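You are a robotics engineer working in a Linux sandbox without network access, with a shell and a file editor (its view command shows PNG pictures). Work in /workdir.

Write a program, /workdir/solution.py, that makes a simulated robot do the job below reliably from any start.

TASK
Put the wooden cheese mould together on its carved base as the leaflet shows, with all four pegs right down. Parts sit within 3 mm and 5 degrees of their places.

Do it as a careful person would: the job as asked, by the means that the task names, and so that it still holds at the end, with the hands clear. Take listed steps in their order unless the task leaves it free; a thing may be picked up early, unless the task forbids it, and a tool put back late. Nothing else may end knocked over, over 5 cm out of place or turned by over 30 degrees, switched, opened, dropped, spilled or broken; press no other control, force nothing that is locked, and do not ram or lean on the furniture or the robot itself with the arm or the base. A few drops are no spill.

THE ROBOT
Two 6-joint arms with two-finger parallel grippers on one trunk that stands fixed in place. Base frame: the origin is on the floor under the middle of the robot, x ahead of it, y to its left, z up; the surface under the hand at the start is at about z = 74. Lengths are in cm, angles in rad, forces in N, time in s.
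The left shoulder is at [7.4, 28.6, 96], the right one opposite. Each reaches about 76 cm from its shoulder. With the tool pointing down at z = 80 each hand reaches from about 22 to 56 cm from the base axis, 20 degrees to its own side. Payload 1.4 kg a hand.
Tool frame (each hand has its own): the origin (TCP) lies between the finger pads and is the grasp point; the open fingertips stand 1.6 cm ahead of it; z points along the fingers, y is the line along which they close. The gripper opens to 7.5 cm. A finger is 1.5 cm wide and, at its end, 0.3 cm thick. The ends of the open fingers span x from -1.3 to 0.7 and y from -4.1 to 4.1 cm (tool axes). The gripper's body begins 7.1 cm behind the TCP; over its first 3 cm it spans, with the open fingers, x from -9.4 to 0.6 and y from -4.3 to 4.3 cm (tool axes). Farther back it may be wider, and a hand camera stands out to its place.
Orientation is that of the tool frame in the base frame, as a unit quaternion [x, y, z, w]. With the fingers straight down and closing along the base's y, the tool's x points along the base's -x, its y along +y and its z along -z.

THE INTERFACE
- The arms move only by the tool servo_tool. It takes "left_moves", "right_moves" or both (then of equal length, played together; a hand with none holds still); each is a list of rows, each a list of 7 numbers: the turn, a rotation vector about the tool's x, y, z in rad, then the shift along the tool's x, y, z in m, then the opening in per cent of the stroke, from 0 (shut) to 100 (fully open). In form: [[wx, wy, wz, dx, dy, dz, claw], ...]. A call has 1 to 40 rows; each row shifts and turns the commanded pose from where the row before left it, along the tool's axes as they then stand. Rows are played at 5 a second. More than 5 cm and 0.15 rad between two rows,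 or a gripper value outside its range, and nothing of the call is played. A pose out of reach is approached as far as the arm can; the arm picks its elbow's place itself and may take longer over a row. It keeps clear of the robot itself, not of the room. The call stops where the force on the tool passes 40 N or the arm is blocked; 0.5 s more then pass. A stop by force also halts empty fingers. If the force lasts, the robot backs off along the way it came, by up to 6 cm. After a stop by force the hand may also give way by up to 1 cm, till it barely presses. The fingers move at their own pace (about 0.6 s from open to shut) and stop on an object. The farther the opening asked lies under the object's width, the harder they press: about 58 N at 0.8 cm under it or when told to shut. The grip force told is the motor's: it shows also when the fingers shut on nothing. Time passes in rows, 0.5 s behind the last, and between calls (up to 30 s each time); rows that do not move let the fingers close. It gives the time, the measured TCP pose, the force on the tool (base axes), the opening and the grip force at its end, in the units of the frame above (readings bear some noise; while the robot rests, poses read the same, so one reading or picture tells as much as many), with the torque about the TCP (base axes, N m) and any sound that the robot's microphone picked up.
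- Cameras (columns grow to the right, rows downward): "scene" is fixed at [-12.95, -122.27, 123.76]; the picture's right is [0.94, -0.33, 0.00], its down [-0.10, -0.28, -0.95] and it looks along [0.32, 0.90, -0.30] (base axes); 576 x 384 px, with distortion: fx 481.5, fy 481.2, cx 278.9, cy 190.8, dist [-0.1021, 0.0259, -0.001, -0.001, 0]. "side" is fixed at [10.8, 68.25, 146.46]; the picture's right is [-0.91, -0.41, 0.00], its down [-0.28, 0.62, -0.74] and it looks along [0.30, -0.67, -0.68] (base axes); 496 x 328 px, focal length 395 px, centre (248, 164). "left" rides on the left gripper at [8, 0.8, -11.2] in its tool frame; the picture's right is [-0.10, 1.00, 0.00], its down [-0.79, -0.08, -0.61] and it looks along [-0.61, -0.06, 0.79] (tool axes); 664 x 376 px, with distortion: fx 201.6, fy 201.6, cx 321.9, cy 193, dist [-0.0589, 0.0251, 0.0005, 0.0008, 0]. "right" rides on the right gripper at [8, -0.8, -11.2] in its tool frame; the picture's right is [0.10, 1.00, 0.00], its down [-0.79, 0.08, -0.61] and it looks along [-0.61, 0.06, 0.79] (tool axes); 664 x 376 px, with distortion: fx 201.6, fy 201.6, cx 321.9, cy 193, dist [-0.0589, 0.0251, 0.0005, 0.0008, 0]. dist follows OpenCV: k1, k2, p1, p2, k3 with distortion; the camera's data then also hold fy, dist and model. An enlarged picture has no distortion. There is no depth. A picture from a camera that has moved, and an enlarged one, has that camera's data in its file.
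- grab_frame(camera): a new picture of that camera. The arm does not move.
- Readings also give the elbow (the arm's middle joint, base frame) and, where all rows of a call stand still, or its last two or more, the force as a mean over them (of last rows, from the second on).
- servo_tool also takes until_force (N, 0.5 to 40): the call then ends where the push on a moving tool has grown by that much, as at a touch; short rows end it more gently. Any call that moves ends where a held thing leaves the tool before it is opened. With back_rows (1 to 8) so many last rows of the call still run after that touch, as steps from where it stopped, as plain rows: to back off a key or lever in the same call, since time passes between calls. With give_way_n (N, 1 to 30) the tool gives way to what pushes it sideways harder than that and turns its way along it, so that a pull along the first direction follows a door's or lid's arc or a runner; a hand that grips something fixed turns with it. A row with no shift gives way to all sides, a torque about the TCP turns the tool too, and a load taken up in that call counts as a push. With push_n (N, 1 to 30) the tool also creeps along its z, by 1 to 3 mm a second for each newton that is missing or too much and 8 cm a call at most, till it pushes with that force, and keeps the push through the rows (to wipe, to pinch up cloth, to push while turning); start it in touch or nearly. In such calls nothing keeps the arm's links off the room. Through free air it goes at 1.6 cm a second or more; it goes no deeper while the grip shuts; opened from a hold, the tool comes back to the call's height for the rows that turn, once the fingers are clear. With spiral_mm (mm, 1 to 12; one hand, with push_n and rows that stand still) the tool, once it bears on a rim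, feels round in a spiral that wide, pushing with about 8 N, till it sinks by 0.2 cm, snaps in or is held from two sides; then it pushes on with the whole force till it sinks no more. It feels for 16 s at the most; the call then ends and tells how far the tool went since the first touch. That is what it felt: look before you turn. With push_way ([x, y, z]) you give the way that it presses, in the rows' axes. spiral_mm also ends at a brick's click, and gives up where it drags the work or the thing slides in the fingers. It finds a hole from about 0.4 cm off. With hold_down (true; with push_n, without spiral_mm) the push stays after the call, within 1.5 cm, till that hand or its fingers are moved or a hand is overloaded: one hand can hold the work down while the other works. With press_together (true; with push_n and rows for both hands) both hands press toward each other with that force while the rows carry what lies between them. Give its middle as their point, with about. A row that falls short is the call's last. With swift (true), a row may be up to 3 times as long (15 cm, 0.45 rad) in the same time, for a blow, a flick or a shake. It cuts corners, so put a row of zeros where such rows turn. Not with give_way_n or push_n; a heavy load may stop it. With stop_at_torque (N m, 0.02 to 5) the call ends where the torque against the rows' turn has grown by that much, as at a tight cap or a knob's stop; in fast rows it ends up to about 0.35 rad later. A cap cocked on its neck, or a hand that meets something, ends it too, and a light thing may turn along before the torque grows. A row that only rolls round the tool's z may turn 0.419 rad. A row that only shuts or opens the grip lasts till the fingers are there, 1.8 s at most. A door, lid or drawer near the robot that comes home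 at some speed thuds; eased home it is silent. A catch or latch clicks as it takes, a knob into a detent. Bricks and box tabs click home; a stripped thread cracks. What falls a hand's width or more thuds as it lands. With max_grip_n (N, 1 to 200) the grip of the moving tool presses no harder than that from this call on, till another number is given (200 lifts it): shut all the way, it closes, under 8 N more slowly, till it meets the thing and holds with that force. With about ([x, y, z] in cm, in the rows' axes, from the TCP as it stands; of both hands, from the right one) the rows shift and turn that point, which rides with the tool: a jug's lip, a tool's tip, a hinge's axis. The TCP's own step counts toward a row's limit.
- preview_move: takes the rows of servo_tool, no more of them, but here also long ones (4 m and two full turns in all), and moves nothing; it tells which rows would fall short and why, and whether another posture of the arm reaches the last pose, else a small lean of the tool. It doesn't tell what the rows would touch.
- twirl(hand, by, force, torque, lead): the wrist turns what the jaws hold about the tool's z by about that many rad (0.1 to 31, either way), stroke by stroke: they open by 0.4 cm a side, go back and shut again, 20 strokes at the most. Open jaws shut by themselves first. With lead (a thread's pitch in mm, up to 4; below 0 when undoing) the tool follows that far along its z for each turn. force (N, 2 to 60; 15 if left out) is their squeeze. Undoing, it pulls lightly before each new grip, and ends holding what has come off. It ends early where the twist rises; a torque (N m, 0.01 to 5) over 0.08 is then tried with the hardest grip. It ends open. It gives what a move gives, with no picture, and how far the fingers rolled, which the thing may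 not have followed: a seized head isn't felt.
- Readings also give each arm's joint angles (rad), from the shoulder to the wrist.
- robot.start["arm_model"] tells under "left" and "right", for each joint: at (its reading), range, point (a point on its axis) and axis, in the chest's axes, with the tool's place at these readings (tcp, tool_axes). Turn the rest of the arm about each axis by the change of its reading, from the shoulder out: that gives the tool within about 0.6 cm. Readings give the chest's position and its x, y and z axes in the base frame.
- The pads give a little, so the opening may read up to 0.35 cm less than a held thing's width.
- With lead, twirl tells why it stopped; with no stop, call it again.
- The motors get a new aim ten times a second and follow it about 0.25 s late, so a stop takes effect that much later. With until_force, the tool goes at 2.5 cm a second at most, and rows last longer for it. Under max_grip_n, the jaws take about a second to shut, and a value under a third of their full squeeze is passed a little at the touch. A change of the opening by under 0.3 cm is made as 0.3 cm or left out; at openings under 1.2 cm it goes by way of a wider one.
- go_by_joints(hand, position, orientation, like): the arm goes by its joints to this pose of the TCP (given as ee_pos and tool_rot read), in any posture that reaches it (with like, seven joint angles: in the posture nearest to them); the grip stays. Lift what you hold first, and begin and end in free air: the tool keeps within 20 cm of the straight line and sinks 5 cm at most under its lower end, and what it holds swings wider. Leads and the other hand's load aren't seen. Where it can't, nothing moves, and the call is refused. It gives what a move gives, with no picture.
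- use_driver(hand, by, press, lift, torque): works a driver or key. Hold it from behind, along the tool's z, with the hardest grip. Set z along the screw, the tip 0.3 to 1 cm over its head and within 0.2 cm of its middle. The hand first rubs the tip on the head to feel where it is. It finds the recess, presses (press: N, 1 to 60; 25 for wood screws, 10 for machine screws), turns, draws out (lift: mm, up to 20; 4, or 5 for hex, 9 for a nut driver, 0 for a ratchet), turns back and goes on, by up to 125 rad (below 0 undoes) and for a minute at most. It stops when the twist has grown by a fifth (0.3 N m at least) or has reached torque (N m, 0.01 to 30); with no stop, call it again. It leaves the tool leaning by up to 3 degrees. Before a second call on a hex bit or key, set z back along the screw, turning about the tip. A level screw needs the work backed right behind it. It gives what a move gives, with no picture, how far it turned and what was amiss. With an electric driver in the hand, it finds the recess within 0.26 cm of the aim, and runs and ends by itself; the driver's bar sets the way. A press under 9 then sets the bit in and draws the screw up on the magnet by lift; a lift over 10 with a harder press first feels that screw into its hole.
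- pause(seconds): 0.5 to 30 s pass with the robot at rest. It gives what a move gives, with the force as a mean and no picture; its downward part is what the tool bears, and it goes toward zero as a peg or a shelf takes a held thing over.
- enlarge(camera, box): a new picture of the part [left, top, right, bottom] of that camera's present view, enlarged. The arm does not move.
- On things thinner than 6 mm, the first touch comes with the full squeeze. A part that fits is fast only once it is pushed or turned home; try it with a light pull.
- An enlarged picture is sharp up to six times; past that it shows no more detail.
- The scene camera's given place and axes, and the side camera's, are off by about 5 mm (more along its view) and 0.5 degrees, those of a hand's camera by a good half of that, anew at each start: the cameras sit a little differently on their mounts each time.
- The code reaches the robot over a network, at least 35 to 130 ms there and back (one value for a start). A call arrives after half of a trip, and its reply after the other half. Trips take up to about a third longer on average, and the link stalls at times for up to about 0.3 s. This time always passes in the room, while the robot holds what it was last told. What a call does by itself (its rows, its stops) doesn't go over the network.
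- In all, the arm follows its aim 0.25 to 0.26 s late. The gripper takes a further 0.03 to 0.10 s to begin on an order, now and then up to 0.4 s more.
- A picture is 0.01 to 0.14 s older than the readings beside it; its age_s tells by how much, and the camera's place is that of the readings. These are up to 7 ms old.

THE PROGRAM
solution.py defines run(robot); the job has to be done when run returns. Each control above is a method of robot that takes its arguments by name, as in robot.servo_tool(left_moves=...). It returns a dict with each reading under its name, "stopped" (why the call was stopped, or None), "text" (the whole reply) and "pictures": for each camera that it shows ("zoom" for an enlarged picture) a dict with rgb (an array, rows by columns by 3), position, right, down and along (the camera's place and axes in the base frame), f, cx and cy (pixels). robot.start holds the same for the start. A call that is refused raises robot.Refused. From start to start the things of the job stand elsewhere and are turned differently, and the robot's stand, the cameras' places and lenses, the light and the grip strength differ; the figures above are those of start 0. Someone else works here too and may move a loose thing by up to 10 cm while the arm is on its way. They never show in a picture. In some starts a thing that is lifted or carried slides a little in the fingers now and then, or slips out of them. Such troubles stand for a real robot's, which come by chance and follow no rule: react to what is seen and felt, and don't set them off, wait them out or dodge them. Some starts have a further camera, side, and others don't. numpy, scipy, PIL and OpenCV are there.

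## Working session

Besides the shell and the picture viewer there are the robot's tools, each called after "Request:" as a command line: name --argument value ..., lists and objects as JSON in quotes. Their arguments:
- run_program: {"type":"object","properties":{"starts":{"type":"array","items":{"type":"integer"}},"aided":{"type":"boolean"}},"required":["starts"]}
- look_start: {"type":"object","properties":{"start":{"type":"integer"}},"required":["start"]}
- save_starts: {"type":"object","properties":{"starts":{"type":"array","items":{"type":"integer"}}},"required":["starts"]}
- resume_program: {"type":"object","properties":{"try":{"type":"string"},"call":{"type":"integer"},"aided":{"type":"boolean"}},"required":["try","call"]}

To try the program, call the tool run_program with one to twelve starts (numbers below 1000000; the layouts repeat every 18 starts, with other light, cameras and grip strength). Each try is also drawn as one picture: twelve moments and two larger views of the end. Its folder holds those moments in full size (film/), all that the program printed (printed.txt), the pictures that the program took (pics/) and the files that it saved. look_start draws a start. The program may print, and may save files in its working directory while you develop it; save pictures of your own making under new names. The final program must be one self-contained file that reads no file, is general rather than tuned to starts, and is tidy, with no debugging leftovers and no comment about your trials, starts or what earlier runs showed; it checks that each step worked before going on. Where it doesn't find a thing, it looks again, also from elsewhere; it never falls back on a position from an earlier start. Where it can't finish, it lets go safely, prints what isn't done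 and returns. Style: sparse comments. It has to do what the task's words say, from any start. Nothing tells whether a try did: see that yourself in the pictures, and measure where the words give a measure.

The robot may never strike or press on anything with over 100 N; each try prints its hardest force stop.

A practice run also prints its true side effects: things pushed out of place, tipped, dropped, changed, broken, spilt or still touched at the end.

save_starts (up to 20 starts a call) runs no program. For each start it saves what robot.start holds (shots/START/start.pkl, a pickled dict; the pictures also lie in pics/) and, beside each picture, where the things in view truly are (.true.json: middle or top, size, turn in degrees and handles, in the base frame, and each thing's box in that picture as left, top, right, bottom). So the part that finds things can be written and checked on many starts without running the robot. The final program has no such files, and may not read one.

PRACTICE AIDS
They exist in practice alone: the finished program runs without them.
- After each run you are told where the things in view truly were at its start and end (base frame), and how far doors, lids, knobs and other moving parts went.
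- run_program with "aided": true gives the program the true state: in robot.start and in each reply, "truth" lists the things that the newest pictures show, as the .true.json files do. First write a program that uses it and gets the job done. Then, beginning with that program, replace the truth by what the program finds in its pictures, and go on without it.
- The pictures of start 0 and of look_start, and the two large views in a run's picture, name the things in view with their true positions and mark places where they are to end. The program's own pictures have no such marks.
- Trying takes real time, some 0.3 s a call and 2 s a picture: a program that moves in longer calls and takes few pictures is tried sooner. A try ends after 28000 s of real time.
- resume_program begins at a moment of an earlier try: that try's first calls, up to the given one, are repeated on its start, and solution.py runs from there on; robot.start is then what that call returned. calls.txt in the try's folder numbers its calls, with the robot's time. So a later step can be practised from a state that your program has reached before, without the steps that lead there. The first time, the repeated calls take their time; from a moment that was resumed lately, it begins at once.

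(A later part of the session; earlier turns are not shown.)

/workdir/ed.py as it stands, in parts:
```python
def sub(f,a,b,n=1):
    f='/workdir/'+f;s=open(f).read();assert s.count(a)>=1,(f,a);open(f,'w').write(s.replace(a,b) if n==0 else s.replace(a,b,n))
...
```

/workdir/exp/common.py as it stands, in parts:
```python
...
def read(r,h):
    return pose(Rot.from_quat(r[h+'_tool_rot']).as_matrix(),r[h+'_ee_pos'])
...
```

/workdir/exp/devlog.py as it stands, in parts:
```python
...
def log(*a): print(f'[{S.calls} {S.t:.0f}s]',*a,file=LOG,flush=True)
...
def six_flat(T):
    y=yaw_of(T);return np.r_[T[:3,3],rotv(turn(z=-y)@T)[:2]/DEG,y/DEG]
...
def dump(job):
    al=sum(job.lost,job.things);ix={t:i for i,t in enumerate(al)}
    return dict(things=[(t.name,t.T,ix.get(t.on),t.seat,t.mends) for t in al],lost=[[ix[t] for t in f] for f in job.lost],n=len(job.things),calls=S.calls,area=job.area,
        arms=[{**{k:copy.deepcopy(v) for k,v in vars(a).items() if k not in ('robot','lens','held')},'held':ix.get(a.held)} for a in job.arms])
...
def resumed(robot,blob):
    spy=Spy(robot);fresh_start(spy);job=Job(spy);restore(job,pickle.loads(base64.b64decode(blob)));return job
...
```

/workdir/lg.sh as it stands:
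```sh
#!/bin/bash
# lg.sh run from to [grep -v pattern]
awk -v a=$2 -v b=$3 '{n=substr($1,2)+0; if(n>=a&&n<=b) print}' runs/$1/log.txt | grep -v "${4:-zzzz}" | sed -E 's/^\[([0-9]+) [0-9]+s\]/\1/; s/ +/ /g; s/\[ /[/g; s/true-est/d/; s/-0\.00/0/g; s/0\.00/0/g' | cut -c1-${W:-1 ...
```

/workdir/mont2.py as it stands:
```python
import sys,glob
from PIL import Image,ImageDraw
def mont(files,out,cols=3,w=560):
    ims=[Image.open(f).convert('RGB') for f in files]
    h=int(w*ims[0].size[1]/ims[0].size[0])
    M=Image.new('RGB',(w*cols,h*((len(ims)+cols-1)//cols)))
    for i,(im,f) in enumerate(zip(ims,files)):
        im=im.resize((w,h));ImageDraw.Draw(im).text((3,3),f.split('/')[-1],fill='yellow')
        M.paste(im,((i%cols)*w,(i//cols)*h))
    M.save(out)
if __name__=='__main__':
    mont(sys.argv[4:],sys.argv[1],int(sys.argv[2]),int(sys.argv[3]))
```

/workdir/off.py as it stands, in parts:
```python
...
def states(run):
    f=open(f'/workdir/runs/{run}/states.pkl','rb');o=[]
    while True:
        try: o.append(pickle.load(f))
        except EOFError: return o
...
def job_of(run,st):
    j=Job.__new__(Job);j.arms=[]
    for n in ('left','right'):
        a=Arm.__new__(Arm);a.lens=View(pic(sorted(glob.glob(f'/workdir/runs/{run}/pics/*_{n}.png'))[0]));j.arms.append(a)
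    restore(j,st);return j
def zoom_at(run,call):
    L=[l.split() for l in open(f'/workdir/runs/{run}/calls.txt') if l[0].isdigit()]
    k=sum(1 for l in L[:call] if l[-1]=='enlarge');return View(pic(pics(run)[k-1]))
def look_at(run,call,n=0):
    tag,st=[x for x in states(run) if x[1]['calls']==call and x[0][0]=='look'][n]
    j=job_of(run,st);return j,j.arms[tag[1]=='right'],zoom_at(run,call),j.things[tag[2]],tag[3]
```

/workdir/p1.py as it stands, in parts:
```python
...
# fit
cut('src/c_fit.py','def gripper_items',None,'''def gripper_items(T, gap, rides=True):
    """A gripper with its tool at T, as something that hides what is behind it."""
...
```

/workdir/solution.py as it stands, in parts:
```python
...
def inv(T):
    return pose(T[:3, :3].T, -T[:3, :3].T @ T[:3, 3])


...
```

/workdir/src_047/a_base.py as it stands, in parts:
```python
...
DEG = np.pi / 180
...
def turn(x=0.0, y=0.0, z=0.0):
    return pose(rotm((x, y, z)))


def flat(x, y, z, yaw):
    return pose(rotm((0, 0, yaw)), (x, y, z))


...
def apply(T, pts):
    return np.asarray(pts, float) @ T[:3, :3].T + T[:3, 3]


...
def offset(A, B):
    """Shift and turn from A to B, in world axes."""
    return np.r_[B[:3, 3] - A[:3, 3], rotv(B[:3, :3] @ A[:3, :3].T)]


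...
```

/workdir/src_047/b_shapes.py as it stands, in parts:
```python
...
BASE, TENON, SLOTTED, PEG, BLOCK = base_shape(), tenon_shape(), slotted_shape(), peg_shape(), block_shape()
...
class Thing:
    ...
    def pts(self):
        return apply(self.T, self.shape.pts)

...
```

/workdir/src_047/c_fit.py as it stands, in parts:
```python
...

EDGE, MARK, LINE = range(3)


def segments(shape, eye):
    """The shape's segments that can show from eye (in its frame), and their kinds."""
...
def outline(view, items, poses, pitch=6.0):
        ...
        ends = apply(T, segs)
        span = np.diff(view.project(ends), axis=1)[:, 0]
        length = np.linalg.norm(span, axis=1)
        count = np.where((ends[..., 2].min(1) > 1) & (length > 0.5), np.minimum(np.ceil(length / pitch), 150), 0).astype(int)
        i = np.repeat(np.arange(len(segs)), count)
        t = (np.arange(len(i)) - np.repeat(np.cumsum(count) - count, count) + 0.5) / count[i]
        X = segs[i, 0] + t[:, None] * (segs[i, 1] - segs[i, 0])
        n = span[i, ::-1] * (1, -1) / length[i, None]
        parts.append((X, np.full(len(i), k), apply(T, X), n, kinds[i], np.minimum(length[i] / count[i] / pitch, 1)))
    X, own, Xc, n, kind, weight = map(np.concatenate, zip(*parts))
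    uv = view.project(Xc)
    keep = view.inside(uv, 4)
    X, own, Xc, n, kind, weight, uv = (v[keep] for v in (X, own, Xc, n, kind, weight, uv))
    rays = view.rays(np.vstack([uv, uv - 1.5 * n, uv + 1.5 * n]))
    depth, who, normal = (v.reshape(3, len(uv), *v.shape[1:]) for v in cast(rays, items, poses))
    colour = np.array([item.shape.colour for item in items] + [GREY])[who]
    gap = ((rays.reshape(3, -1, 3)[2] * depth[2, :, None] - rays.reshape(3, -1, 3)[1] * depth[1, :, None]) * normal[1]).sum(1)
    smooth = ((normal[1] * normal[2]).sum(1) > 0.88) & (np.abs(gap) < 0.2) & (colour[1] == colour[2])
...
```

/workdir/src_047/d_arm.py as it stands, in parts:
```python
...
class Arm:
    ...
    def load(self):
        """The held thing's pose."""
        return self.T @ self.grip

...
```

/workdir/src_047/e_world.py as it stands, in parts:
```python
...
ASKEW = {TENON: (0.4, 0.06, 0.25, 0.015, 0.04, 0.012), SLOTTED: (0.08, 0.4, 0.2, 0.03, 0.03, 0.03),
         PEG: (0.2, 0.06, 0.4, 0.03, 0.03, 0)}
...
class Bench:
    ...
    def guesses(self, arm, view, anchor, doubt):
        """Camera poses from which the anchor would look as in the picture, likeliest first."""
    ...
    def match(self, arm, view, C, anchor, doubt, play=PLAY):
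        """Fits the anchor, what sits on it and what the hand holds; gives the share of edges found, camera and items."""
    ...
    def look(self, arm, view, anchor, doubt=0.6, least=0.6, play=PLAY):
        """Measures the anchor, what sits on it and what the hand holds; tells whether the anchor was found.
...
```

```bash
cd /workdir && W=160 ./lg.sh 047_start53 170 240 '\]        *\(peg\)' | grep -v "settle\|sink\|press" | head -120
```

```text
171 look left base 0.97 [48.00 -5.78 -78.10] err [-0.34] [0.29 0.54] f 270 
171 HELD slott 1.00 [-5.80 0.06 1.43 0.11 -0.08 90.01] d [0.10 -0.07 -0.03] grip [-1.78 -0.01 4.94]
171 tenon 0.99 [0.03 -5.76 1.35 0.14 0.07 0.20] d [0.06 -0.03 0.05]
171 tenon 0.98 [0.02 5.81 1.37 0.19 -0.06 -0.03] d [0.08 -0.03 0.03]
171 >> let_go
172 claw 3.2 3.15
173 slide miss [0.03 -0.08 0.68] [-0.36 -0.47 -0.04] F [1.7, -1.2, -0.6]
173 >> inspect
178 look right base 0.95 [47.89 -4.40 -82.01] err [-1.20] [-0.02 5.62] f 346 
178 slott 0.97 [-5.75 0.07 1.41 0.01 -0.01 89.95] d [0.06 -0.08 -0.01]
178 tenon 0.97 [0.07 -5.74 1.37 0.26 0.02 0.16] d [0.02 -0.05 0.03]
178 tenon 0.98 [0.08 5.82 1.37 0.25 -0.04 0.04] d [0.02 -0.04 0.03]
178 look right base 0.95 [47.89 -4.40 -82.01] err [-1.20] [-0.01 5.62] f 346 ASKEW
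178 slott 0.97 [-5.73 0.05 1.42 -0.05 0.04 89.95] d [0.05 -0.07 -0.02]
178 tenon 0.97 [0.07 -5.75 1.37 0.24 0.01 0.16] d [0.02 -0.05 0.03]
178 tenon 0.98 [0.08 5.83 1.36 0.22 -0.03 0.07] d [0.02 -0.05 0.04]
178 faults ['s-0.2', 't0.2', 't0.2']
178 MOVE slotted wall [53.04 -32.56] seat [5.80 0] risk 0.0 right skew 0 hold [-0.12 0 4.99] tilt 10 yaw 8
179 claw 4.6 4.62
182 look right slotted wall 0.91 [52.95 -31.23 -79.89] err [-2.36] [-0.79 7.08] f 320 
183 slide miss [0.08 -0.09 0.42] [-0.37 -0.47 -0.05] F [1.4, 0.4, 0.4]
184 look right slotted wall 0.82 [52.75 -30.49 -79.89] err [-2.60] [-0.84 7.71] f 300 
186 slide miss [-0.04 -0.05 -0.25] [-0.21 0.10 -0.14] F [0.2, -0.1, 0.7]
188 claw 0 1.53
189 slide miss [0.41 -0.01 0.90] [-0.09 -1.35 0.05] F [1.5, 0.5, -1.6]
189 >> put_slotted
192 look right base 0.92 [48.62 -4.66 -81.64] err [-0.45] [0.12 5.08] f 260 
192 slott 0.96 [-5.60 -0.06 1.48 -1.09 0.13 89.97] d [-0.04 0.04 -0.08]
192 tenon 0.96 [0.07 -5.79 1.40 0.95 -0.06 -0.11] d [0.03 0.03 0]
192 HELD slott 0.82 [10.99 -1.08 6.80 2.40 2.72 90.44] d [-0.07 2.55 0.21] grip [-0.66 0.01 7.13]
192 tenon 0.88 [0.10 5.83 1.39 0.12 -0.18 0.16] d [0.01 -0.05 0.01]
193 slide miss [0.22 0.10 0.04] [0.01 -0.49 -0.04] F [-0.3, -1.0, -0.4]
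194 look right base 0.94 [48.47 -4.59 -81.83] err [-0.77] [0.45 5.27] f 295 
194 slott 0.94 [-5.68 0.04 1.42 -0.01 0.06 89.88] d [-0.01 -0.05 -0.02]
194 tenon 0.96 [0.08 -5.78 1.34 -0.04 -0.14 0.12] d [0.03 -0.03 0.06]
194 HELD slott 0.84 [10.78 0.36 2.17 0.61 -3.37 89.84] d [0.04 2.06 0.44] grip [-0.67 0.01 7.05]
194 tenon 0.91 [0.11 5.83 1.36 0.23 -0.10 0.02] d [0 -0.05 0.04]
206 look right base 0.93 [48.46 -4.57 -81.88] err [-0.77] [0.55 5.23] f 290 
206 slott 0.96 [-5.71 0.03 1.40 0.09 0.20 90.22] d [0.01 -0.05 0]
206 tenon 0.94 [0.07 -5.77 1.32 -0.05 -0.08 0.14] d [0.03 -0.03 0.08]
206 HELD slott 0.80 [10.24 0.35 1.59 1.97 -3.04 90.18] d [0 2.05 0.32] grip [-0.67 0 6.97]
206 tenon 0.86 [0.10 5.82 1.34 0.27 -0.02 -0.05] d [0 -0.04 0.06]
206 >> gauge
207 claw 2.3 2.31
208 claw 0 1.49
209 look right base 0.94 [48.48 -4.63 -81.93] err [-0.80] [0.58 5.19] f 290 
209 slott 0.96 [-5.73 0.03 1.39 0.16 0.18 90.18] d [0.03 -0.06 0.01]
209 tenon 0.94 [0.07 -5.77 1.31 -0.05 -0.10 0.13] d [0.03 -0.03 0.09]
209 HELD slott 0.68 [10.24 0.35 1.59 1.98 -3.05 90.17] d [0.11 2.13 -0.18] grip [-0.67 0 6.97]
209 tenon 0.93 [0.11 5.83 1.34 0.27 -0.03 -0.04] d [-0.01 -0.05 0.06]
209 look right base 0.94 [48.48 -4.63 -81.93] err [-0.81] [0.59 5.18] f 290 
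209 slott 0.96 [-5.73 0.04 1.39 0.19 0.17 90.16] d [0.03 -0.06 0.01]
209 tenon 0.94 [0.07 -5.77 1.31 -0.04 -0.09 0.13] d [0.03 -0.03 0.09]
209 HELD slott 0.73 [10.30 0.28 1.40 1.84 0.01 89.92] d [0.07 2.03 0] grip [-0.98 0.04 7.11]
209 tenon 0.93 [0.12 5.83 1.34 0.29 -0.02 -0.03] d [-0.01 -0.04 0.06]
209 >> push_home
213 look right base 0.93 [48.47 -4.57 -81.86] err [-0.82] [0.60 5.23] f 289 
213 slott 0.96 [-5.73 0.03 1.39 0.13 0.18 90.14] d [0.03 -0.06 0.01]
213 tenon 0.94 [0.07 -5.77 1.32 -0.02 -0.11 0.12] d [0.02 -0.03 0.08]
213 HELD slott 0.74 [10.41 0.24 1.39 1.34 0.06 89.95] d [0.06 1.96 0.01] grip [-0.98 0.04 7.11]
213 tenon 0.86 [0.11 5.82 1.34 0.24 0 -0.06] d [-0.01 -0.04 0.06]
217 look right base 0.93 [48.43 -4.58 -81.87] err [-0.79] [0.50 5.19] f 287 
217 slott 0.95 [-5.73 0.04 1.39 0.07 0.15 90.04] d [0.04 -0.06 0.01]
217 tenon 0.94 [0.07 -5.77 1.33 -0.02 -0.02 0.13] d [0.03 -0.03 0.07]
217 HELD slott 0.74 [10.41 0.20 1.39 0.98 0.11 90.06] d [-0.02 2.02 0.01] grip [-0.98 0.04 7.11]
217 tenon 0.85 [0.13 5.82 1.34 0.20 0.03 -0.07] d [-0.03 -0.04 0.06]
221 look right base 0.93 [48.43 -4.55 -81.81] err [-0.78] [0.55 5.23] f 285 
221 slott 0.94 [-5.73 0.04 1.39 0.11 0.15 90.08] d [0.04 -0.06 0.01]
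221 tenon 0.95 [0.06 -5.77 1.32 -0.01 -0.04 0.14] d [0.04 -0.03 0.08]
221 HELD slott 0.72 [10.43 0.13 1.40 0.40 0.15 90.21] d [-0.02 1.98 0] grip [-0.98 0.04 7.11]
221 tenon 0.89 [0.12 5.81 1.34 0.20 0.01 -0.02] d [-0.02 -0.03 0.06]
222 slide miss [0.09 0.11 0.02] [-0.04 -0.32 -0.27] F [0.6, -1.5, -0.4]
223 look right base 0.94 [48.30 -4.26 -81.66] err [-0.75] [0.41 5.20] f 284 
223 slott 0.96 [-5.89 0.02 1.40 -0.09 0.25 90.59] d [0.01 -0.01 0]
223 tenon 0.96 [-0.17 -5.79 1.30 0.15 0.01 -0.03] d [0.07 0.03 0.10]
223 HELD slott 0.73 [9.65 -0.05 1.41 -0.04 0.24 90.12] d [0.04 1.98 -0.01] grip [-0.98 0.04 7.11]
223 tenon 0.91 [-0.13 5.80 1.34 0.23 0.04 -0.06] d [-0.07 0.03 0.06]
224 slide miss [0.19 -0.14 -0.03] [-0.21 -0.22 -0.28] F [-1.0, -0.6, -0.4]
225 look right base 0.93 [48.26 -4.23 -81.68] err [-0.77] [0.35 5.28] f 285 
225 slott 0.92 [-6.83 0.05 1.40 0.29 0.24 90.74] d [0.03 0.02 0]
225 tenon 1.00 [-1.06 -5.78 1.29 0.10 0.23 -0.18] d [0.12 -0.04 0.11]
225 HELD slott 0.72 [8.76 -0.17 1.40 0.17 0.26 90.29] d [-0.03 1.97 0] grip [-0.98 0.04 7.11]
225 tenon 0.76 [0.03 5.80 1.34 0.25 0.16 -0.10] d [-1.15 0 0.06]
229 look right base 0.93 [48.32 -4.41 -81.75] err [-0.79] [0.55 5.18] f 283 
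229 slott 0.94 [-6.85 0.05 1.39 0.33 0.21 90.74] d [0.05 0.02 0.01]
229 tenon 0.97 [-1.05 -5.79 1.30 0.16 0.10 -0.20] d [0.12 -0.03 0.10]
229 HELD slott 0.72 [8.76 -0.16 1.41 0.18 0.21 90.28] d [-0.02 1.95 -0.01] grip [-0.98 0.04 7.11]
229 tenon 0.69 [0.16 5.80 1.36 0.27 0.03 -0.02] d [-1.27 -0.01 0.04]
232 look right base 0.92 [48.38 -4.44 -81.83] err [-0.81] [0.55 5.24] f 284 
232 slott 0.92 [-6.84 0.05 1.40 0.25 0.16 90.68] d [0.04 0.02 0]
232 tenon 0.98 [-1.04 -5.79 1.31 0.22 0.11 -0.21] d [0.11 -0.03 0.09]
232 HELD slott 0.73 [8.76 -0.14 1.41 0.20 0.16 90.28] d [0 2.04 -0.01] grip [-0.98 0.04 7.11]
232 tenon 0.73 [0.26 5.80 1.35 0.23 0.06 -0.04] d [-1.37 -0.01 0.05]
236 look right base 0.93 [48.35 -4.44 -81.83] err [-0.80] [0.57 5.19] f 284 
236 slott 0.94 [-6.85 0.05 1.40 0.34 0.20 90.76] d [0.04 0.02 0]
236 tenon 0.97 [-1.05 -5.79 1.31 0.13 0.15 -0.17] d [0.11 -0.03 0.09]
236 HELD slott 0.73 [8.76 -0.08 1.41 0.24 0.09 90.29] d [-0.01 1.98 -0.01] grip [-0.98 0.04 7.11]
236 tenon 0.76 [0.23 5.79 1.36 0.22 0.05 0] d [-1.35 0 0.04]
236 >> gauge
237 claw 2.3 2.31
238 claw 0 1.49
239 look right base 0.92 [48.35 -4.43 -81.83] err [-0.81] [0.54 5.19] f 284 
239 slott 0.93 [-6.86 0.05 1.40 0.30 0.17 90.71] d [0.03 -0.08 0]
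239 tenon 0.98 [-1.06 -5.79 1.30 0.15 0.14 -0.18] d [0.12 -0.03 0.10]
239 HELD slott 0.72 [8.76 -0.07 1.41 0.21 0.06 90.28] d [-0.01 1.97 -0.01] grip [-0.98 0.04 7.11]
239 tenon 0.74 [0.49 5.80 1.35 0.23 0.10 -0.04] d [-1.61 -0.01 0.05]
239 look right base 0.92 [48.35 -4.43 -81.82] err [-0.81] [0.54 5.20] f 284 
239 slott 0.92 [-6.86 0.05 1.40 0.30 0.17 90.71] d [0.03 -0.08 0]
239 tenon 0.97 [-1.06 -5.79 1.30 0.14 0.14 -0.18] d [0.13 -0.04 0.10]
239 HELD slott 0.75 [8.78 0.05 1.40 0.09 0.01 90.53] d [-0.02 1.85 0] grip [-1.09 0.05 7.12]
239 tenon 0.71 [0.39 5.80 1.36 0.27 0.08 -0.07] d [-1.51 0 0.04]
240 slide miss [0.07 0.09 0.01] [0.19 -0.13 -0.07] F [0.0, -0.8, 0.7]
```

```bash
cd /workdir && python3 mont2.py /tmp/m.png 2 664 runs/047_start53/fit182.jpg runs/047_start53/fit184.jpg runs/047_start53/fit194.jpg runs/047_start53/fit229.jpg && cat off.py
```

```text
import pickle,json,glob,sys,types
from PIL import Image
exec(''.join(open(f).read() for f in sorted(glob.glob('/workdir/src/*.py'))))
_s=open('/workdir/exp/devlog.py').read()
exec(_s[_s.index('def six('):_s.index('class Spy')]);exec(_s[_s.index('def restore('):_s.index('STATES=')])
np.set_printoptions(precision=2,suppress=True,linewidth=200,floatmode='fixed')
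def states(run):
    f=open(f'/workdir/runs/{run}/states.pkl','rb');o=[]
    while True:
        try: o.append(pickle.load(f))
        except EOFError: return o
def pic(fn):
    p=json.load(open(fn[:-4]+'.json'));p['rgb']=np.array(Image.open(fn).convert('RGB'));return p
def pics(run): return sorted(glob.glob(f'/workdir/runs/{run}/pics/*_zoom.png'),key=lambda f:int(f.split('/')[-1].split('_')[0]))
def job_of(run,st):
    j=Job.__new__(Job);j.arms=[]
    for n in ('left','right'):
        a=Arm.__new__(Arm);a.lens=View(pic(sorted(glob.glob(f'/workdir/runs/{run}/pics/*_{n}.png'))[0]));j.arms.append(a)
    restore(j,st);return j
def zoom_at(run,call):
    L=[l.split() for l in open(f'/workdir/runs/{run}/calls.txt') if l[0].isdigit()]
    k=sum(1 for l in L[:call] if l[-1]=='enlarge');return View(pic(pics(run)[k-1]))
def look_at(run,call,n=0):
    tag,st=[x for x in states(run) if x[1]['calls']==call and x[0][0]=='look'][n]
    j=job_of(run,st);return j,j.arms[tag[1]=='right'],zoom_at(run,call),j.things[tag[2]],tag[3]
```

View /tmp/m.png

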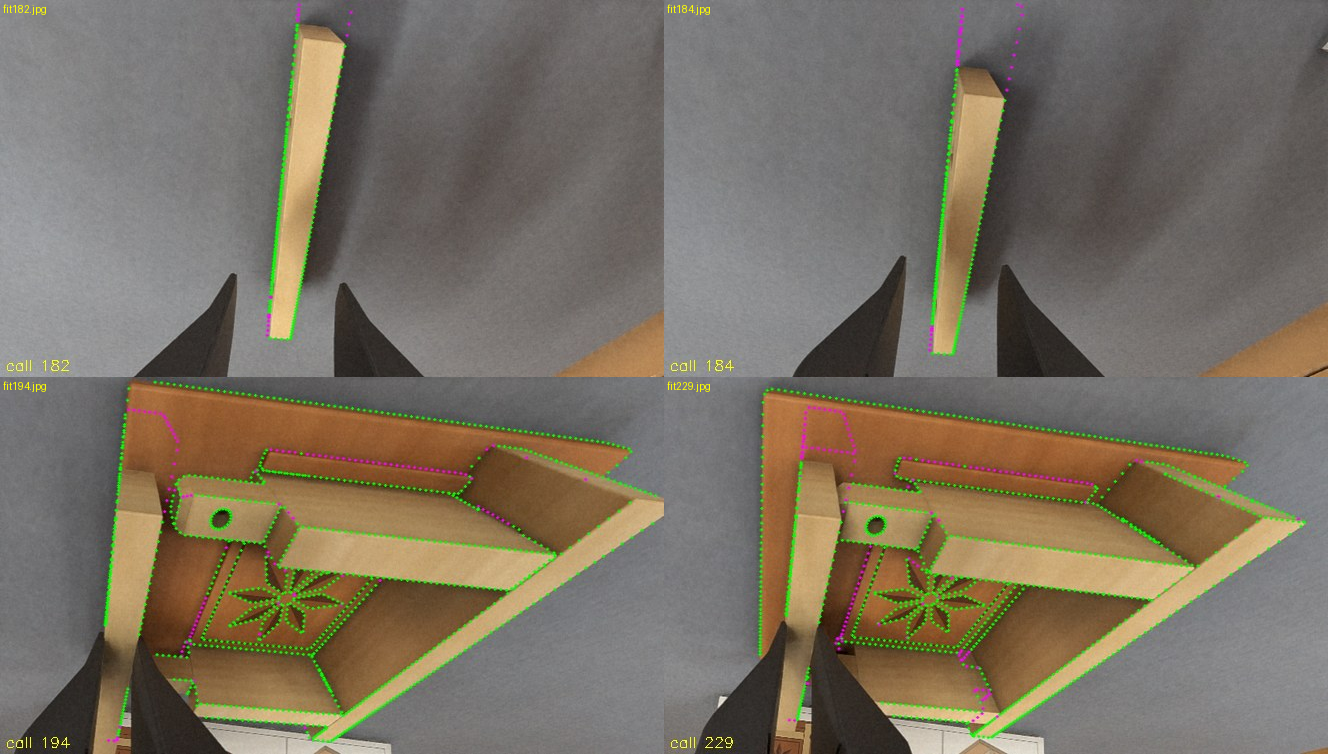

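```bash
cd /workdir && cat > /tmp/t1.py <<'E'
exec(open('/workdir/off.py').read())
run='047_start53'
for call in (182,184):
    j,arm,view,anchor,a=look_at(run,call)
    print(call,a,anchor.name,six_flat(anchor.T),arm.error)
    for doubt in ((a[0] if a else .6),4.2):
        for C in j.guesses(arm,view,anchor,doubt):
            s,C2,items=j.match(arm,view,C,anchor,doubt)
            print('  doubt',doubt,'guess',offset(arm.camera,C)[:3],'fit %.2f'%s,offset(arm.camera,C2)[:3],offset(arm.camera,C2)[3:]/DEG)
E
python3 /tmp/t1.py; cat runs/04[3-7]*/log.txt | grep -E "look (left|right) (tenon|slotted) wall" | awk '{print $7}' | sort -n | uniq -c | awk '{printf "%s:%s ",$2,$1}'
```

```text
182 (2.2, 0.72) slotted wall [ 53.04 -32.56  74.00   0.00  -0.00 -80.16] [ 0.00  0.00 -1.20 -0.00  0.10 -0.00]
  doubt 2.2 guess [-0.32 -0.32 -0.60] fit 0.91 [ 0.38 -1.20 -1.21] [-0.70  1.50 -0.27]
  doubt 2.2 guess [-0.64  0.64  0.60] fit 0.94 [-0.71  0.26  0.63] [ 0.76 -0.49 -0.14]
  doubt 2.2 guess [-0.64  1.28  0.00] fit 0.82 [-0.02  0.95 -1.14] [-0.85  1.36 -0.35]
  doubt 4.2 guess [-0.52  0.52  0.00] fit 0.94 [-0.71  0.23  0.66] [ 0.85 -0.49 -0.13]
  doubt 4.2 guess [-1.04  2.60  1.20] fit 0.86 [-1.10  1.19  1.00] [ 0.11 -1.12 -0.12]
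  doubt 4.2 guess [ 0.00 -1.56 -1.20] fit 0.90 [ 0.47 -1.56 -1.22] [-0.16  1.71 -0.23]
184 (0.6, 0.72) slotted wall [ 52.95 -31.23  74.00   0.00  -0.00 -79.89] [ 0.00  0.00 -2.36 -0.01  0.12 -0.00]
  doubt 0.6 guess [0.00 0.00 0.00] fit 0.81 [ 0.25 -0.53 -0.19] [-0.24  0.53 -0.02]
  doubt 0.6 guess [-0.16  0.64  0.00] fit 0.80 [ 0.19 -0.31 -0.14] [-0.38  0.40 -0.04]
  doubt 0.6 guess [ 0.16 -0.64  0.00] fit 0.82 [ 0.30 -0.73 -0.21] [-0.04  0.63  0.00]
  doubt 4.2 guess [-0.52  1.56  1.20] fit 0.95 [-1.05  1.27  1.89] [ 1.97 -1.86  0.25]
  doubt 4.2 guess [-0.52  2.60  1.20] fit 0.92 [-1.04  1.41  1.72] [ 1.48 -1.90  0.22]
  doubt 4.2 guess [0.00 0.00 0.00] fit 0.83 [ 0.45 -1.19 -0.25] [0.51 1.00 0.05]
0.06:1 0.15:1 0.28:1 0.50:1 0.51:3 0.60:1 0.62:1 0.63:1 0.64:1 0.65:3 0.67:1 0.68:2 0.69:3 0.70:5 0.71:5 0.72:1 0.74:1 0.75:2 0.76:5 0.77:2 0.78:5 0.79:2 0.80:2 0.81:4 0.82:5 0.83:6 0.84:9 0.85:7 0.86:10 0.87:6 0.88:10 0.89:13 0.90:10 0.91:11 0.92:20 0.93:35 0.94:58 0.95:71 0.96:139 0.97:106 0.98:25 
```

```bash
cd /workdir && cat > /tmp/t2.py <<'E'
exec(open('/workdir/off.py').read())
import re,os
out=[]
for run in sorted(os.listdir('/workdir/runs')):
    if not re.match(r'04[3-7]_',run) or not os.path.exists(f'/workdir/runs/{run}/states.pkl'): continue
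    if open(f'/workdir/runs/{run}/solution.py').read().count('resumed(robot,')>1: continue
    try: sts=states(run)
    except Exception as e: print(run,e);continue
    L=open(f'/workdir/runs/{run}/log.txt').read()
    for tag,st in sts:
        if tag[0]!='look' or 'wall' not in st['things'][tag[2]][0] or (tag[3] and tag[3][0]==3): continue
        j=job_of(run,st);arm=j.arms[tag[1]=='right'];anchor=j.things[tag[2]];doubt=tag[3][0] if tag[3] else .6
        try: view=zoom_at(run,st['calls'])
        except Exception as e: continue
        fs=[j.match(arm,view,C,anchor,doubt) for C in j.guesses(arm,view,anchor,doubt)]
        rel=[(inv(anchor.T)@f[1]@inv(arm.mount))[:3,3] for f in fs]
        first=next((k for k,f in enumerate(fs) if f[0]>.85),int(np.argmax([f[0] for f in fs])));best=int(np.argmax([f[0] for f in fs]))
        out.append((run,st['calls'],anchor.name,anchor.lying,doubt,[f[0] for f in fs],rel,first,best))
pickle.dump(out,open('/tmp/walls.pkl','wb'))
for run,call,name,ly,doubt,s,rel,first,best in out:
    d=rel[first]-rel[best]
    if np.linalg.norm(d)>.6 or s[best]<.86: print(run,call,name[:5],'L'*ly,doubt,np.array(s),first,best,d)
print(len(out))
E
time python3 /tmp/t2.py
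```

```text
Traceback (most recent call last):
  File "/tmp/t2.py", line 22, in <module>
    if np.linalg.norm(d)>.6 or s[best]<.86: print(run,call,name[:5],'L'*ly,doubt,np.array(s),first,best,d)
                                                                    ~~~^~~
TypeError: can't multiply sequence by non-int of type 'numpy.bool'

real	0m54.170s
user	1m42.758s
sys	0m1.344s
```

```bash
cd /workdir && cat > /tmp/t3.py <<'E'
import pickle,numpy as np
np.set_printoptions(precision=2,suppress=True,linewidth=200,floatmode='fixed')
out=pickle.load(open('/tmp/walls.pkl','rb'))
for run,call,name,ly,doubt,s,rel,first,best in out:
    d=rel[first]-rel[best]
    if np.linalg.norm(d)>.6 or s[best]<.86: print(run,call,name[:5],'L'*int(ly),doubt,np.array(s),first,best,d)
print(len(out))
E
python3 /tmp/t3.py
```

```text
043_start48 201 tenon L 2.2 [0.86 0.88 0.81] 0 1 [-1.82 -0.20  0.66]
043_start48 261 tenon L 0.6 [0.10 0.28 0.09] 1 1 [0.00 0.00 0.00]
043_start48 262 tenon L 2.6 [0.84 0.56 0.86] 2 2 [0.00 0.00 0.00]
043_start48 359 tenon L 0.6 [0.88 0.92 0.89] 0 1 [ 1.60  0.00 -0.16]
043_start49 35 tenon  2.2 [0.82 0.82 0.81] 0 0 [0.00 0.00 0.00]
043_start49 37 tenon  0.6 [0.78 0.63 0.56] 0 0 [0.00 0.00 0.00]
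043_start51 120 tenon L 0.6 [0.84 0.75 0.77] 0 0 [0.00 0.00 0.00]
043_start51 242 tenon L 2.2 [0.75 0.76 0.74] 1 1 [0.00 0.00 0.00]
043_start51 244 tenon L 0.6 [0.75 0.71 0.78] 2 2 [0.00 0.00 0.00]
043_start51 293 tenon L 2.2 [0.82 0.83 0.84] 2 2 [0.00 0.00 0.00]
043_start51 295 tenon L 0.6 [0.81 0.74 0.70] 0 0 [0.00 0.00 0.00]
043_start55 153 tenon L 2.2 [0.65 0.76 0.65] 1 1 [0.00 0.00 0.00]
043_start55 198 tenon L 2.2 [0.68 0.82 0.56] 1 1 [0.00 0.00 0.00]
043_start55 245 tenon L 2.2 [0.71 0.67 0.59] 0 0 [0.00 0.00 0.00]
043_start55 292 tenon L 2.2 [0.69 0.71 0.64] 1 1 [0.00 0.00 0.00]
043_start55 293 tenon L 4.2 [0.84 0.60 0.60] 0 0 [0.00 0.00 0.00]
043_start55 339 tenon L 2.2 [0.65 0.71 0.64] 1 1 [0.00 0.00 0.00]
043_start55 340 tenon L 4.2 [0.84 0.61 0.67] 0 0 [0.00 0.00 0.00]
043_start55 342 tenon L 0.6 [0.82 0.82 0.84] 2 2 [0.00 0.00 0.00]
043_start55 387 tenon L 2.2 [0.63 0.57 0.56] 0 0 [0.00 0.00 0.00]
043_start55 388 tenon L 4.2 [0.68 0.66 0.64] 0 0 [0.00 0.00 0.00]
043_start55 390 tenon L 0.6 [0.64 0.63 0.53] 0 0 [0.00 0.00 0.00]
043_start55 391 tenon L 2.6 [0.82 0.80 0.76] 0 0 [0.00 0.00 0.00]
043_start55 438 tenon L 0.6 [0.84 0.83 0.82] 0 0 [0.00 0.00 0.00]
043_start55 522 tenon L 2.2 [0.80 0.85 0.85] 1 1 [0.00 0.00 0.00]
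043_start55 524 tenon L 0.6 [0.85 0.85 0.81] 0 0 [0.00 0.00 0.00]
043_start55 635 tenon L 2.2 [0.62 0.52 0.41] 0 0 [0.00 0.00 0.00]
043_start55 636 tenon L 4.2 [0.43 0.46 0.51] 2 2 [0.00 0.00 0.00]
043_start55 731 tenon L 2.2 [0.62 0.65 0.39] 1 1 [0.00 0.00 0.00]
043_start55 732 tenon L 4.2 [0.50 0.41 0.51] 2 2 [0.00 0.00 0.00]
043_start55 828 tenon L 2.2 [0.60 0.44 0.52] 0 0 [0.00 0.00 0.00]
043_start55 829 tenon L 4.2 [0.41 0.51 0.47] 1 1 [0.00 0.00 0.00]
047_start53 182 slott  2.2 [0.91 0.94 0.82] 0 1 [ 1.82  0.43 -1.69]
047_start53 184 slott  0.6 [0.81 0.80 0.82] 2 2 [0.00 0.00 0.00]
047_start64 206 slott  0.6 [0.88 0.88 0.87] 0 1 [-0.69  0.02  0.13]
047_start65 39 tenon  2.2 [0.86 0.85 0.85] 0 0 [0.00 0.00 0.00]
047_start65 182 slott  2.2 [0.85 0.76 0.81] 0 0 [0.00 0.00 0.00]
264
```

```bash
cd /workdir && python3 mont2.py /tmp/m.png 3 500 runs/043_start49/fit035.jpg runs/043_start49/fit037.jpg runs/047_start64/fit206.jpg runs/047_start65/fit039.jpg runs/047_start65/fit182.jpg runs/047_start65/fit184.jpg; python3 - <<'E'
import pickle,numpy as np
out=pickle.load(open('/tmp/walls.pkl','rb'))
print([(r[0][-2:],r[1],round(float(max(r[5])),2)) for r in out if not r[3] and max(r[5])<.93])
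print(sum(not r[3] for r in out))
E
```

```text
[('39', 40, 0.91), ('39', 93, 0.92), ('40', 168, 0.93), ('43', 84, 0.92), ('46', 118, 0.88), ('49', 35, 0.82), ('49', 37, 0.78), ('50', 187, 0.9), ('50', 189, 0.92), ('52', 32, 0.92), ('53', 163, 0.92), ('54', 133, 0.87), ('53', 39, 0.92), ('53', 184, 0.82), ('53', 401, 0.88), ('53', 403, 0.92), ('56', 42, 0.86), ('56', 44, 0.89), ('56', 174, 0.92), ('57', 37, 0.93), ('57', 39, 0.91), ('59', 203, 0.92), ('59', 205, 0.92), ('62', 181, 0.93), ('63', 211, 0.89), ('64', 74, 0.91), ('64', 117, 0.87), ('64', 206, 0.88), ('65', 39, 0.86), ('65', 41, 0.86), ('65', 134, 0.87), ('65', 182, 0.85), ('65', 184, 0.88)]
210
```

View /tmp/m.png

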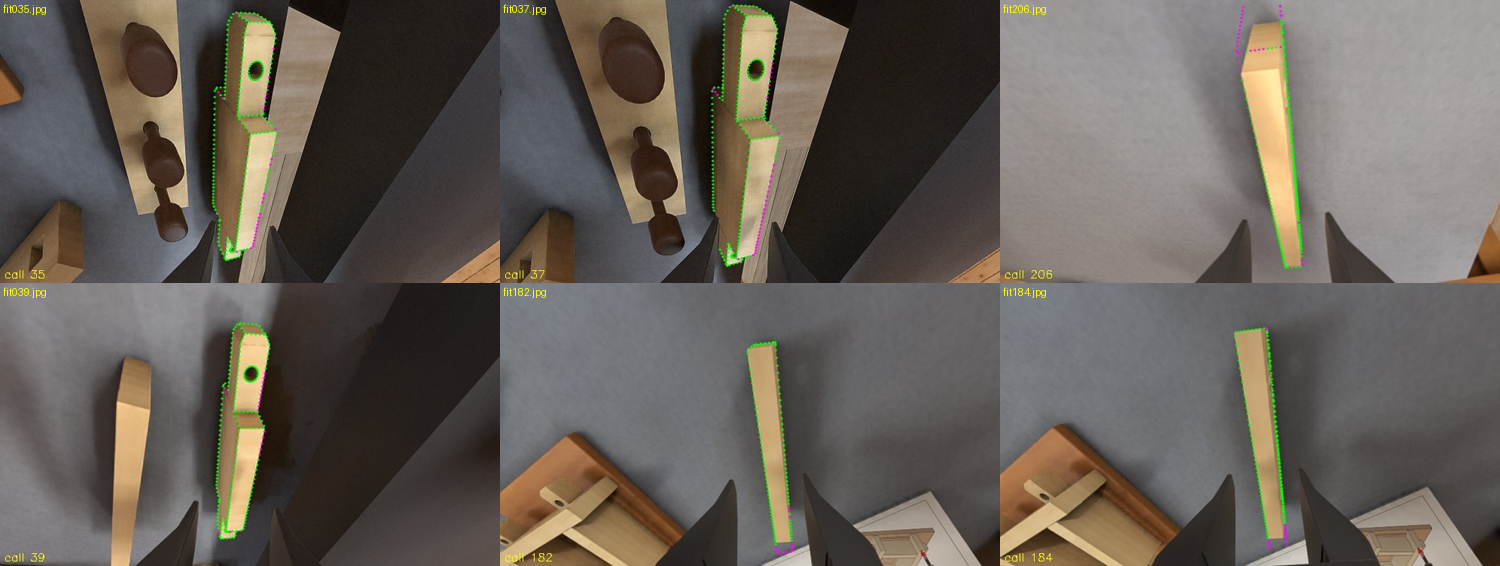

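```bash
cd /workdir && cat ed.py; cat > /tmp/mkset.py <<'E'
# dataset of base looks with truth
exec(open('/workdir/off.py').read())
import re,os
D=[]
for run in sorted(os.listdir('/workdir/runs')):
    if not re.match(r'04[37]_',run): continue
    sts=[x for x in states(run) if x[0][0]=='look']
    blocks=[];
    for l in open(f'/workdir/runs/{run}/log.txt'):
        m=re.match(r'\[(\d+) \d+s\] (look|   +(HELD)? *(tenon|slott|peg) )',l)
        if not m: continue
        if m[2]=='look': blocks.append((int(m[1]),[]))
        else:
            v=[np.array(s.split(),float) for s in re.findall(r'\[([^\]]*)\]',l)[1:]]
            blocks[-1][1].append((m[3],m[4],v))
    assert len(blocks)==len(sts),(run,len(blocks),len(sts))
    for (call,rows),(tag,st) in zip(blocks,sts):
        truth=[]
        for held,name,v in rows:
            if len(v)<2 or len(v[1])!=3: truth.append(None);continue
            T=flat(*v[0][:3],v[0][5]*DEG)@turn(v[0][3]*DEG,v[0][4]*DEG)
            truth.append(apply(T,(0,0,3.5 if name=='peg' else 3))+v[1])
        D.append((run,call,tag,st,truth))
pickle.dump(D,open('/workdir/looks.pkl','wb'));print(len(D))
E
python3 /tmp/mkset.py
```

```text
def sub(f,a,b,n=1):
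    f='/workdir/'+f;s=open(f).read();assert s.count(a)>=1,(f,a);open(f,'w').write(s.replace(a,b) if n==0 else s.replace(a,b,n))
def cut(f,a,b,new=''):
    f='/workdir/'+f;s=open(f).read();i=s.index(a);j=s.index(b,i) if b else len(s);open(f,'w').write(s[:i]+new+s[j:])
3178
```

```bash
cd /workdir && python3 - <<'E'
from ed import *
sub('src/c_fit.py',"""        parts.append((X, np.full(len(i), k), apply(T, X), n, kinds[i], np.minimum(length[i] / count[i] / pitch, 1)))
""","""        across = (item.shape in (TENON, SLOTTED)) & (np.abs(segs[i, 1] - segs[i, 0])[:, 1] > 1)
        weight = np.minimum(length[i] / count[i] / pitch, 1) * np.where(across, WALL_ENDS, 1)
        parts.append((X, np.full(len(i), k), apply(T, X), n, kinds[i], weight))
""")
sub('src/c_fit.py',"EDGE, MARK, LINE = range(3)\n","EDGE, MARK, LINE = range(3)\n# A wall's short edges alone tell where it is along its length, so they count for more.\nWALL_ENDS = 4\n")
E
cat > /tmp/ev.py <<'E'
import os,sys
os.environ['OMP_NUM_THREADS']=os.environ['OPENBLAS_NUM_THREADS']='1'
exec(open('/workdir/off.py').read());cv2.setNumThreads(1)
name=sys.argv[1];exec(sys.argv[2]);step=int(sys.argv[3])
D=pickle.load(open('/workdir/looks.pkl','rb'));out={}
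for n,(run,call,tag,st,truth) in enumerate(D):
    wall='wall' in st['things'][tag[2]][0]
    if n%step and not wall and not (run=='047_start53' and 185<call<305): continue
    if tag[3] and tag[3][0] in (2,3,4): continue
    j=job_of(run,st);arm=j.arms[tag[1]=='right'];anchor=j.things[tag[2]];view=zoom_at(run,call)
    sh=[];m=j.match
    def match(*a): r=m(*a);sh.append(r[0]);return r
    j.match=match
    ok=j.look(arm,view,anchor,*tag[3],**({'play':ASKEW} if tag[4] else {}))
    rows=[]
    for t,tr in zip([t for t in j.things if t is arm.held or (t.on is anchor and anchor.shape is BASE)],truth):
        if tr is not None and anchor.shape is BASE:
            T=inv(anchor.T)@t.T;d=tr-apply(T,(0,0,t.shape.pts[:,2].max()/2))
            rows.append((t.name,t is arm.held,t.share,d if t.shape is PEG else d@T[:3,:3]))
    out[n]=(run,call,anchor.name,anchor.lying,ok,max(sh),(inv(anchor.T)@arm.T)[:3,3],rows)
pickle.dump(out,open(f'/tmp/ev_{name}.pkl','wb'))
E
(time python3 /tmp/ev.py w1 'WALL_ENDS=1' 3) 2>&1 | grep real & (python3 /tmp/ev.py w4 'WALL_ENDS=4' 3); wait
cat > /tmp/cmp.py <<'E'
import pickle,sys,numpy as np
np.set_printoptions(precision=2,suppress=True,linewidth=200,floatmode='fixed')
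R=[pickle.load(open(f'/tmp/ev_{n}.pkl','rb')) for n in sys.argv[1:]]
for name in ('tenon wall','slotted wall','peg'):
  for held in (True,False):
    for n,r in zip(sys.argv[1:],R):
        rows=[x for v in r.values() if not (v[0]=='047_start53' and 185<v[1]<305) for x in v[7] if x[0]==name and x[1]==held and np.linalg.norm(x[3])<4]
        d=np.array([x[3] for x in rows]);s=np.array([x[2] for x in rows])
        print(name[:5],'held' if held else 'seat',n,len(d),'rms',np.sqrt((np.clip(d,-.3,.3)**2).mean(0)).round(3).tolist(),'>.3',(np.abs(d)>.3).sum(0),'share pct',np.nanpercentile(s,(1,5,25,50)))
for n,r in zip(sys.argv[1:],R):
    for nm,ly in (('base',0),('tenon wall',0),('slotted wall',0),('tenon wall',1),('slotted wall',1)):
        s=[v[5] for v in r.values() if v[2]==nm and v[3]==ly]
        if s: print(n,nm,ly,len(s),np.percentile(s,(0,1,5,25,50)))
for k in R[0]:
    v=[r[k] for r in R]
    if 'wall' in v[0][2] and not v[0][3] and (np.linalg.norm(v[0][6]-v[-1][6])>.4 or v[-1][5]<.85): print(v[0][:3],*['%.2f'%x[5] for x in v],v[-1][6]-v[0][6])
E
python3 /tmp/cmp.py w1 w4
```

```text
real	3m45.137s
tenon held w1 104 rms [0.055, 0.049, 0.05] >.3 [0 0 0] share pct [0.71 0.80 0.96 0.98]
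tenon held w4 104 rms [0.057, 0.049, 0.051] >.3 [0 0 0] share pct [0.57 0.72 0.95 0.98]
tenon seat w1 1156 rms [0.068, 0.049, 0.06] >.3 [4 0 3] share pct [0.71 0.80 0.90 0.95]
tenon seat w4 1156 rms [0.075, 0.049, 0.058] >.3 [17  0  1] share pct [0.66 0.77 0.89 0.95]
slott held w1 154 rms [0.098, 0.065, 0.101] >.3 [3 0 7] share pct [0.66 0.83 0.94 0.97]
slott held w4 154 rms [0.098, 0.064, 0.099] >.3 [3 0 6] share pct [0.51 0.62 0.90 0.97]
slott seat w1 793 rms [0.069, 0.072, 0.064] >.3 [ 4 11 12] share pct [0.53 0.77 0.91 0.95]
slott seat w4 793 rms [0.07, 0.071, 0.064] >.3 [ 4  9 12] share pct [0.41 0.75 0.91 0.95]
peg held w1 240 rms [0.081, 0.074, 0.07] >.3 [2 1 2] share pct [0.74 0.78 0.92 0.97]
peg held w4 240 rms [0.081, 0.073, 0.07] >.3 [2 1 2] share pct [0.74 0.78 0.91 0.97]
peg seat w1 560 rms [0.098, 0.078, 0.107] >.3 [ 8  0 20] share pct [0.80 0.87 0.94 0.98]
peg seat w4 560 rms [0.098, 0.078, 0.107] >.3 [ 8  0 20] share pct [0.80 0.87 0.94 0.98]
w1 base 0 731 [0.38 0.82 0.86 0.90 0.92]
w1 tenon wall 0 120 [0.78 0.83 0.88 0.94 0.95]
w1 slotted wall 0 90 [0.82 0.84 0.88 0.94 0.96]
w1 tenon wall 1 50 [0.28 0.39 0.51 0.72 0.85]
w1 slotted wall 1 4 [0.93 0.93 0.93 0.94 0.95]
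w4 base 0 731 [0.38 0.81 0.86 0.90 0.92]
w4 tenon wall 0 120 [0.82 0.84 0.88 0.94 0.96]
w4 slotted wall 0 90 [0.82 0.86 0.90 0.95 0.97]
w4 tenon wall 1 50 [0.35 0.42 0.54 0.83 0.87]
w4 slotted wall 1 4 [0.93 0.93 0.93 0.94 0.95]
('043_start49', 35, 'tenon wall') 0.82 0.84 [-0.01 -0.00 -0.00]
('043_start49', 37, 'tenon wall') 0.78 0.82 [-0.01  0.00 -0.00]
('047_start53', 182, 'slotted wall') 0.91 0.95 [-1.81 -0.44  1.73]
('047_start53', 184, 'slotted wall') 0.82 0.82 [ 0.01  0.00 -0.01]
('047_start56', 172, 'slotted wall') 0.87 0.98 [-0.34 -0.05  0.35]
('047_start56', 174, 'slotted wall') 0.92 0.92 [-0.06 -0.17  0.87]
('047_start58', 137, 'slotted wall') 0.96 0.97 [ 0.45 -0.04 -0.10]
('047_start64', 206, 'slotted wall') 0.88 0.87 [ 0.69 -0.02 -0.13]
('047_start65', 182, 'slotted wall') 0.85 0.94 [0.15 0.29 1.54]
```

```bash
cd /workdir && cat > /tmp/cmp2.py <<'E'
import pickle,sys,numpy as np
np.set_printoptions(precision=2,suppress=True,linewidth=200,floatmode='fixed')
R=[pickle.load(open(f'/tmp/ev_{n}.pkl','rb')) for n in sys.argv[1:]]
for k in R[0]:
    a,b=R[0][k],R[1][k]
    for x,y in zip(a[7],b[7]):
        if x[0]=='peg' or np.linalg.norm(x[3])>4: continue
        if abs(x[3][0]-y[3][0])>.15 or x[1] and y[2]<.7 and not (a[0]=='047_start53' and 194<a[1]<305): print(a[0],a[1],x[0][:5],'HELD'*x[1],'%.2f %.2f'%(x[2],y[2]),x[3],y[3])
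E
python3 /tmp/cmp2.py w1 w4
```

```text
043_start40 447 tenon  nan 0.97 [ 0.03 -0.02  0.03] [ 0.64 -0.09  0.18]
043_start43 154 slott HELD 0.67 0.52 [-0.06 -0.03  0.33] [-0.06 -0.03  0.34]
043_start43 162 slott HELD 0.73 0.56 [ 0.26 -0.01 -0.01] [ 0.25 -0.01 -0.01]
043_start43 170 slott HELD 0.69 0.52 [ 0.24 -0.06  0.01] [ 0.24 -0.06  0.01]
043_start43 178 slott HELD 0.66 0.50 [ 0.30 -0.08 -0.01] [ 0.30 -0.08 -0.01]
043_start43 189 slott HELD 0.55 0.42 [ 0.31 -0.09  0.03] [ 0.31 -0.09  0.03]
043_start43 202 slott HELD 0.79 0.60 [ 0.21 -0.16  0.01] [ 0.21 -0.16  0.01]
043_start46 93 tenon HELD 0.71 0.55 [-0.12  0.05 -0.05] [-0.12  0.05 -0.05]
043_start46 222 tenon  0.87 0.85 [0.03 0.03 0.05] [0.53 0.01 0.04]
043_start46 231 tenon  0.87 0.90 [0.06 0.03 0.06] [0.53 0.01 0.05]
043_start50 166 slott HELD 0.78 0.62 [0.18 0.01 0.03] [0.18 0.01 0.03]
043_start50 208 tenon  0.80 0.78 [-0.11 -0.02  0.05] [ 0.25 -0.03  0.06]
043_start52 190 tenon  0.86 0.79 [0.03 0.05 0.05] [-0.35  0.06  0.05]
043_start54 240 slott HELD 0.85 0.61 [ 0.01 -0.02 -0.14] [ 0.01 -0.02 -0.14]
047_start51 358 tenon  0.88 0.91 [ 0.01 -0.01  0.07] [-0.50  0.01  0.05]
047_start53 192 slott HELD 0.82 0.76 [2.54 0.07 0.33] [ 2.86  0.09 -2.01]
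047_start53 213 tenon  0.86 0.81 [-0.01 -0.04  0.06] [ 0.35 -0.03  0.05]
047_start53 217 tenon  0.85 0.82 [-0.03 -0.04  0.06] [ 0.34 -0.03  0.05]
047_start53 221 tenon  0.89 0.83 [-0.02 -0.03  0.06] [ 0.38 -0.03  0.05]
047_start53 232 tenon  0.73 0.63 [-1.37 -0.01  0.04] [-1.21 -0.01  0.04]
047_start53 260 slott HELD 0.79 0.62 [ 1.40 -0.01 -0.30] [ 1.78 -0.00 -0.33]
047_start53 264 slott HELD 0.79 0.97 [ 1.41  0.10 -0.58] [ 0.19  0.12 -0.68]
047_start53 268 slott HELD 0.81 0.96 [ 1.41  0.10 -0.75] [ 0.22  0.11 -0.84]
047_start53 268 tenon  0.57 0.62 [-3.57 -0.01  0.03] [-2.44  0.01 -0.01]
047_start53 272 slott HELD 0.78 0.97 [ 1.42  0.09 -0.79] [ 0.25  0.11 -0.89]
047_start53 322 tenon  0.60 0.60 [-2.78  0.03  0.02] [-2.57  0.02  0.03]
047_start56 64 tenon HELD 0.74 0.57 [-0.01  0.05 -0.06] [-0.01  0.05 -0.06]
047_start56 362 tenon  0.86 0.90 [-0.20  0.04  0.02] [0.05 0.04 0.02]
047_start57 195 tenon  0.86 0.81 [-0.04 -0.01  0.04] [-0.39 -0.00  0.04]
047_start58 51 tenon HELD 0.80 0.69 [-0.06 -0.01  0.08] [-0.06 -0.01  0.08]
047_start58 205 tenon  0.85 0.86 [-0.02 -0.03  0.05] [-0.54 -0.05  0.04]
047_start58 280 tenon  0.97 0.95 [-0.29 -0.01  0.02] [-0.49 -0.01  0.00]
047_start60 76 tenon HELD 0.55 0.68 [-0.07  0.07  0.06] [-0.07  0.07  0.06]
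047_start60 217 tenon  0.93 0.68 [-0.08  0.07  0.04] [-0.50  0.08  0.04]
047_start62 157 slott HELD 0.71 0.56 [ 0.22 -0.10  0.08] [ 0.23 -0.10  0.08]
047_start62 314 tenon  0.86 0.88 [-0.03  0.07  0.01] [0.39 0.06 0.01]
047_start63 172 slott HELD 1.00 1.00 [ 0.23  0.15 -0.29] [-0.01  0.10 -0.10]
047_start64 220 tenon  0.86 0.87 [0.05 0.04 0.05] [0.46 0.02 0.04]
047_start64 227 tenon  0.86 0.86 [0.04 0.04 0.05] [0.50 0.02 0.04]
047_start64 237 tenon  0.83 0.97 [-0.05  0.03  0.04] [0.32 0.01 0.03]
047_start65 191 tenon  0.85 0.76 [-0.08 -0.01  0.02] [0.12 0.01 0.01]
047_start65 191 tenon  0.91 0.89 [-0.09  0.05 -0.03] [0.14 0.01 0.23]
```

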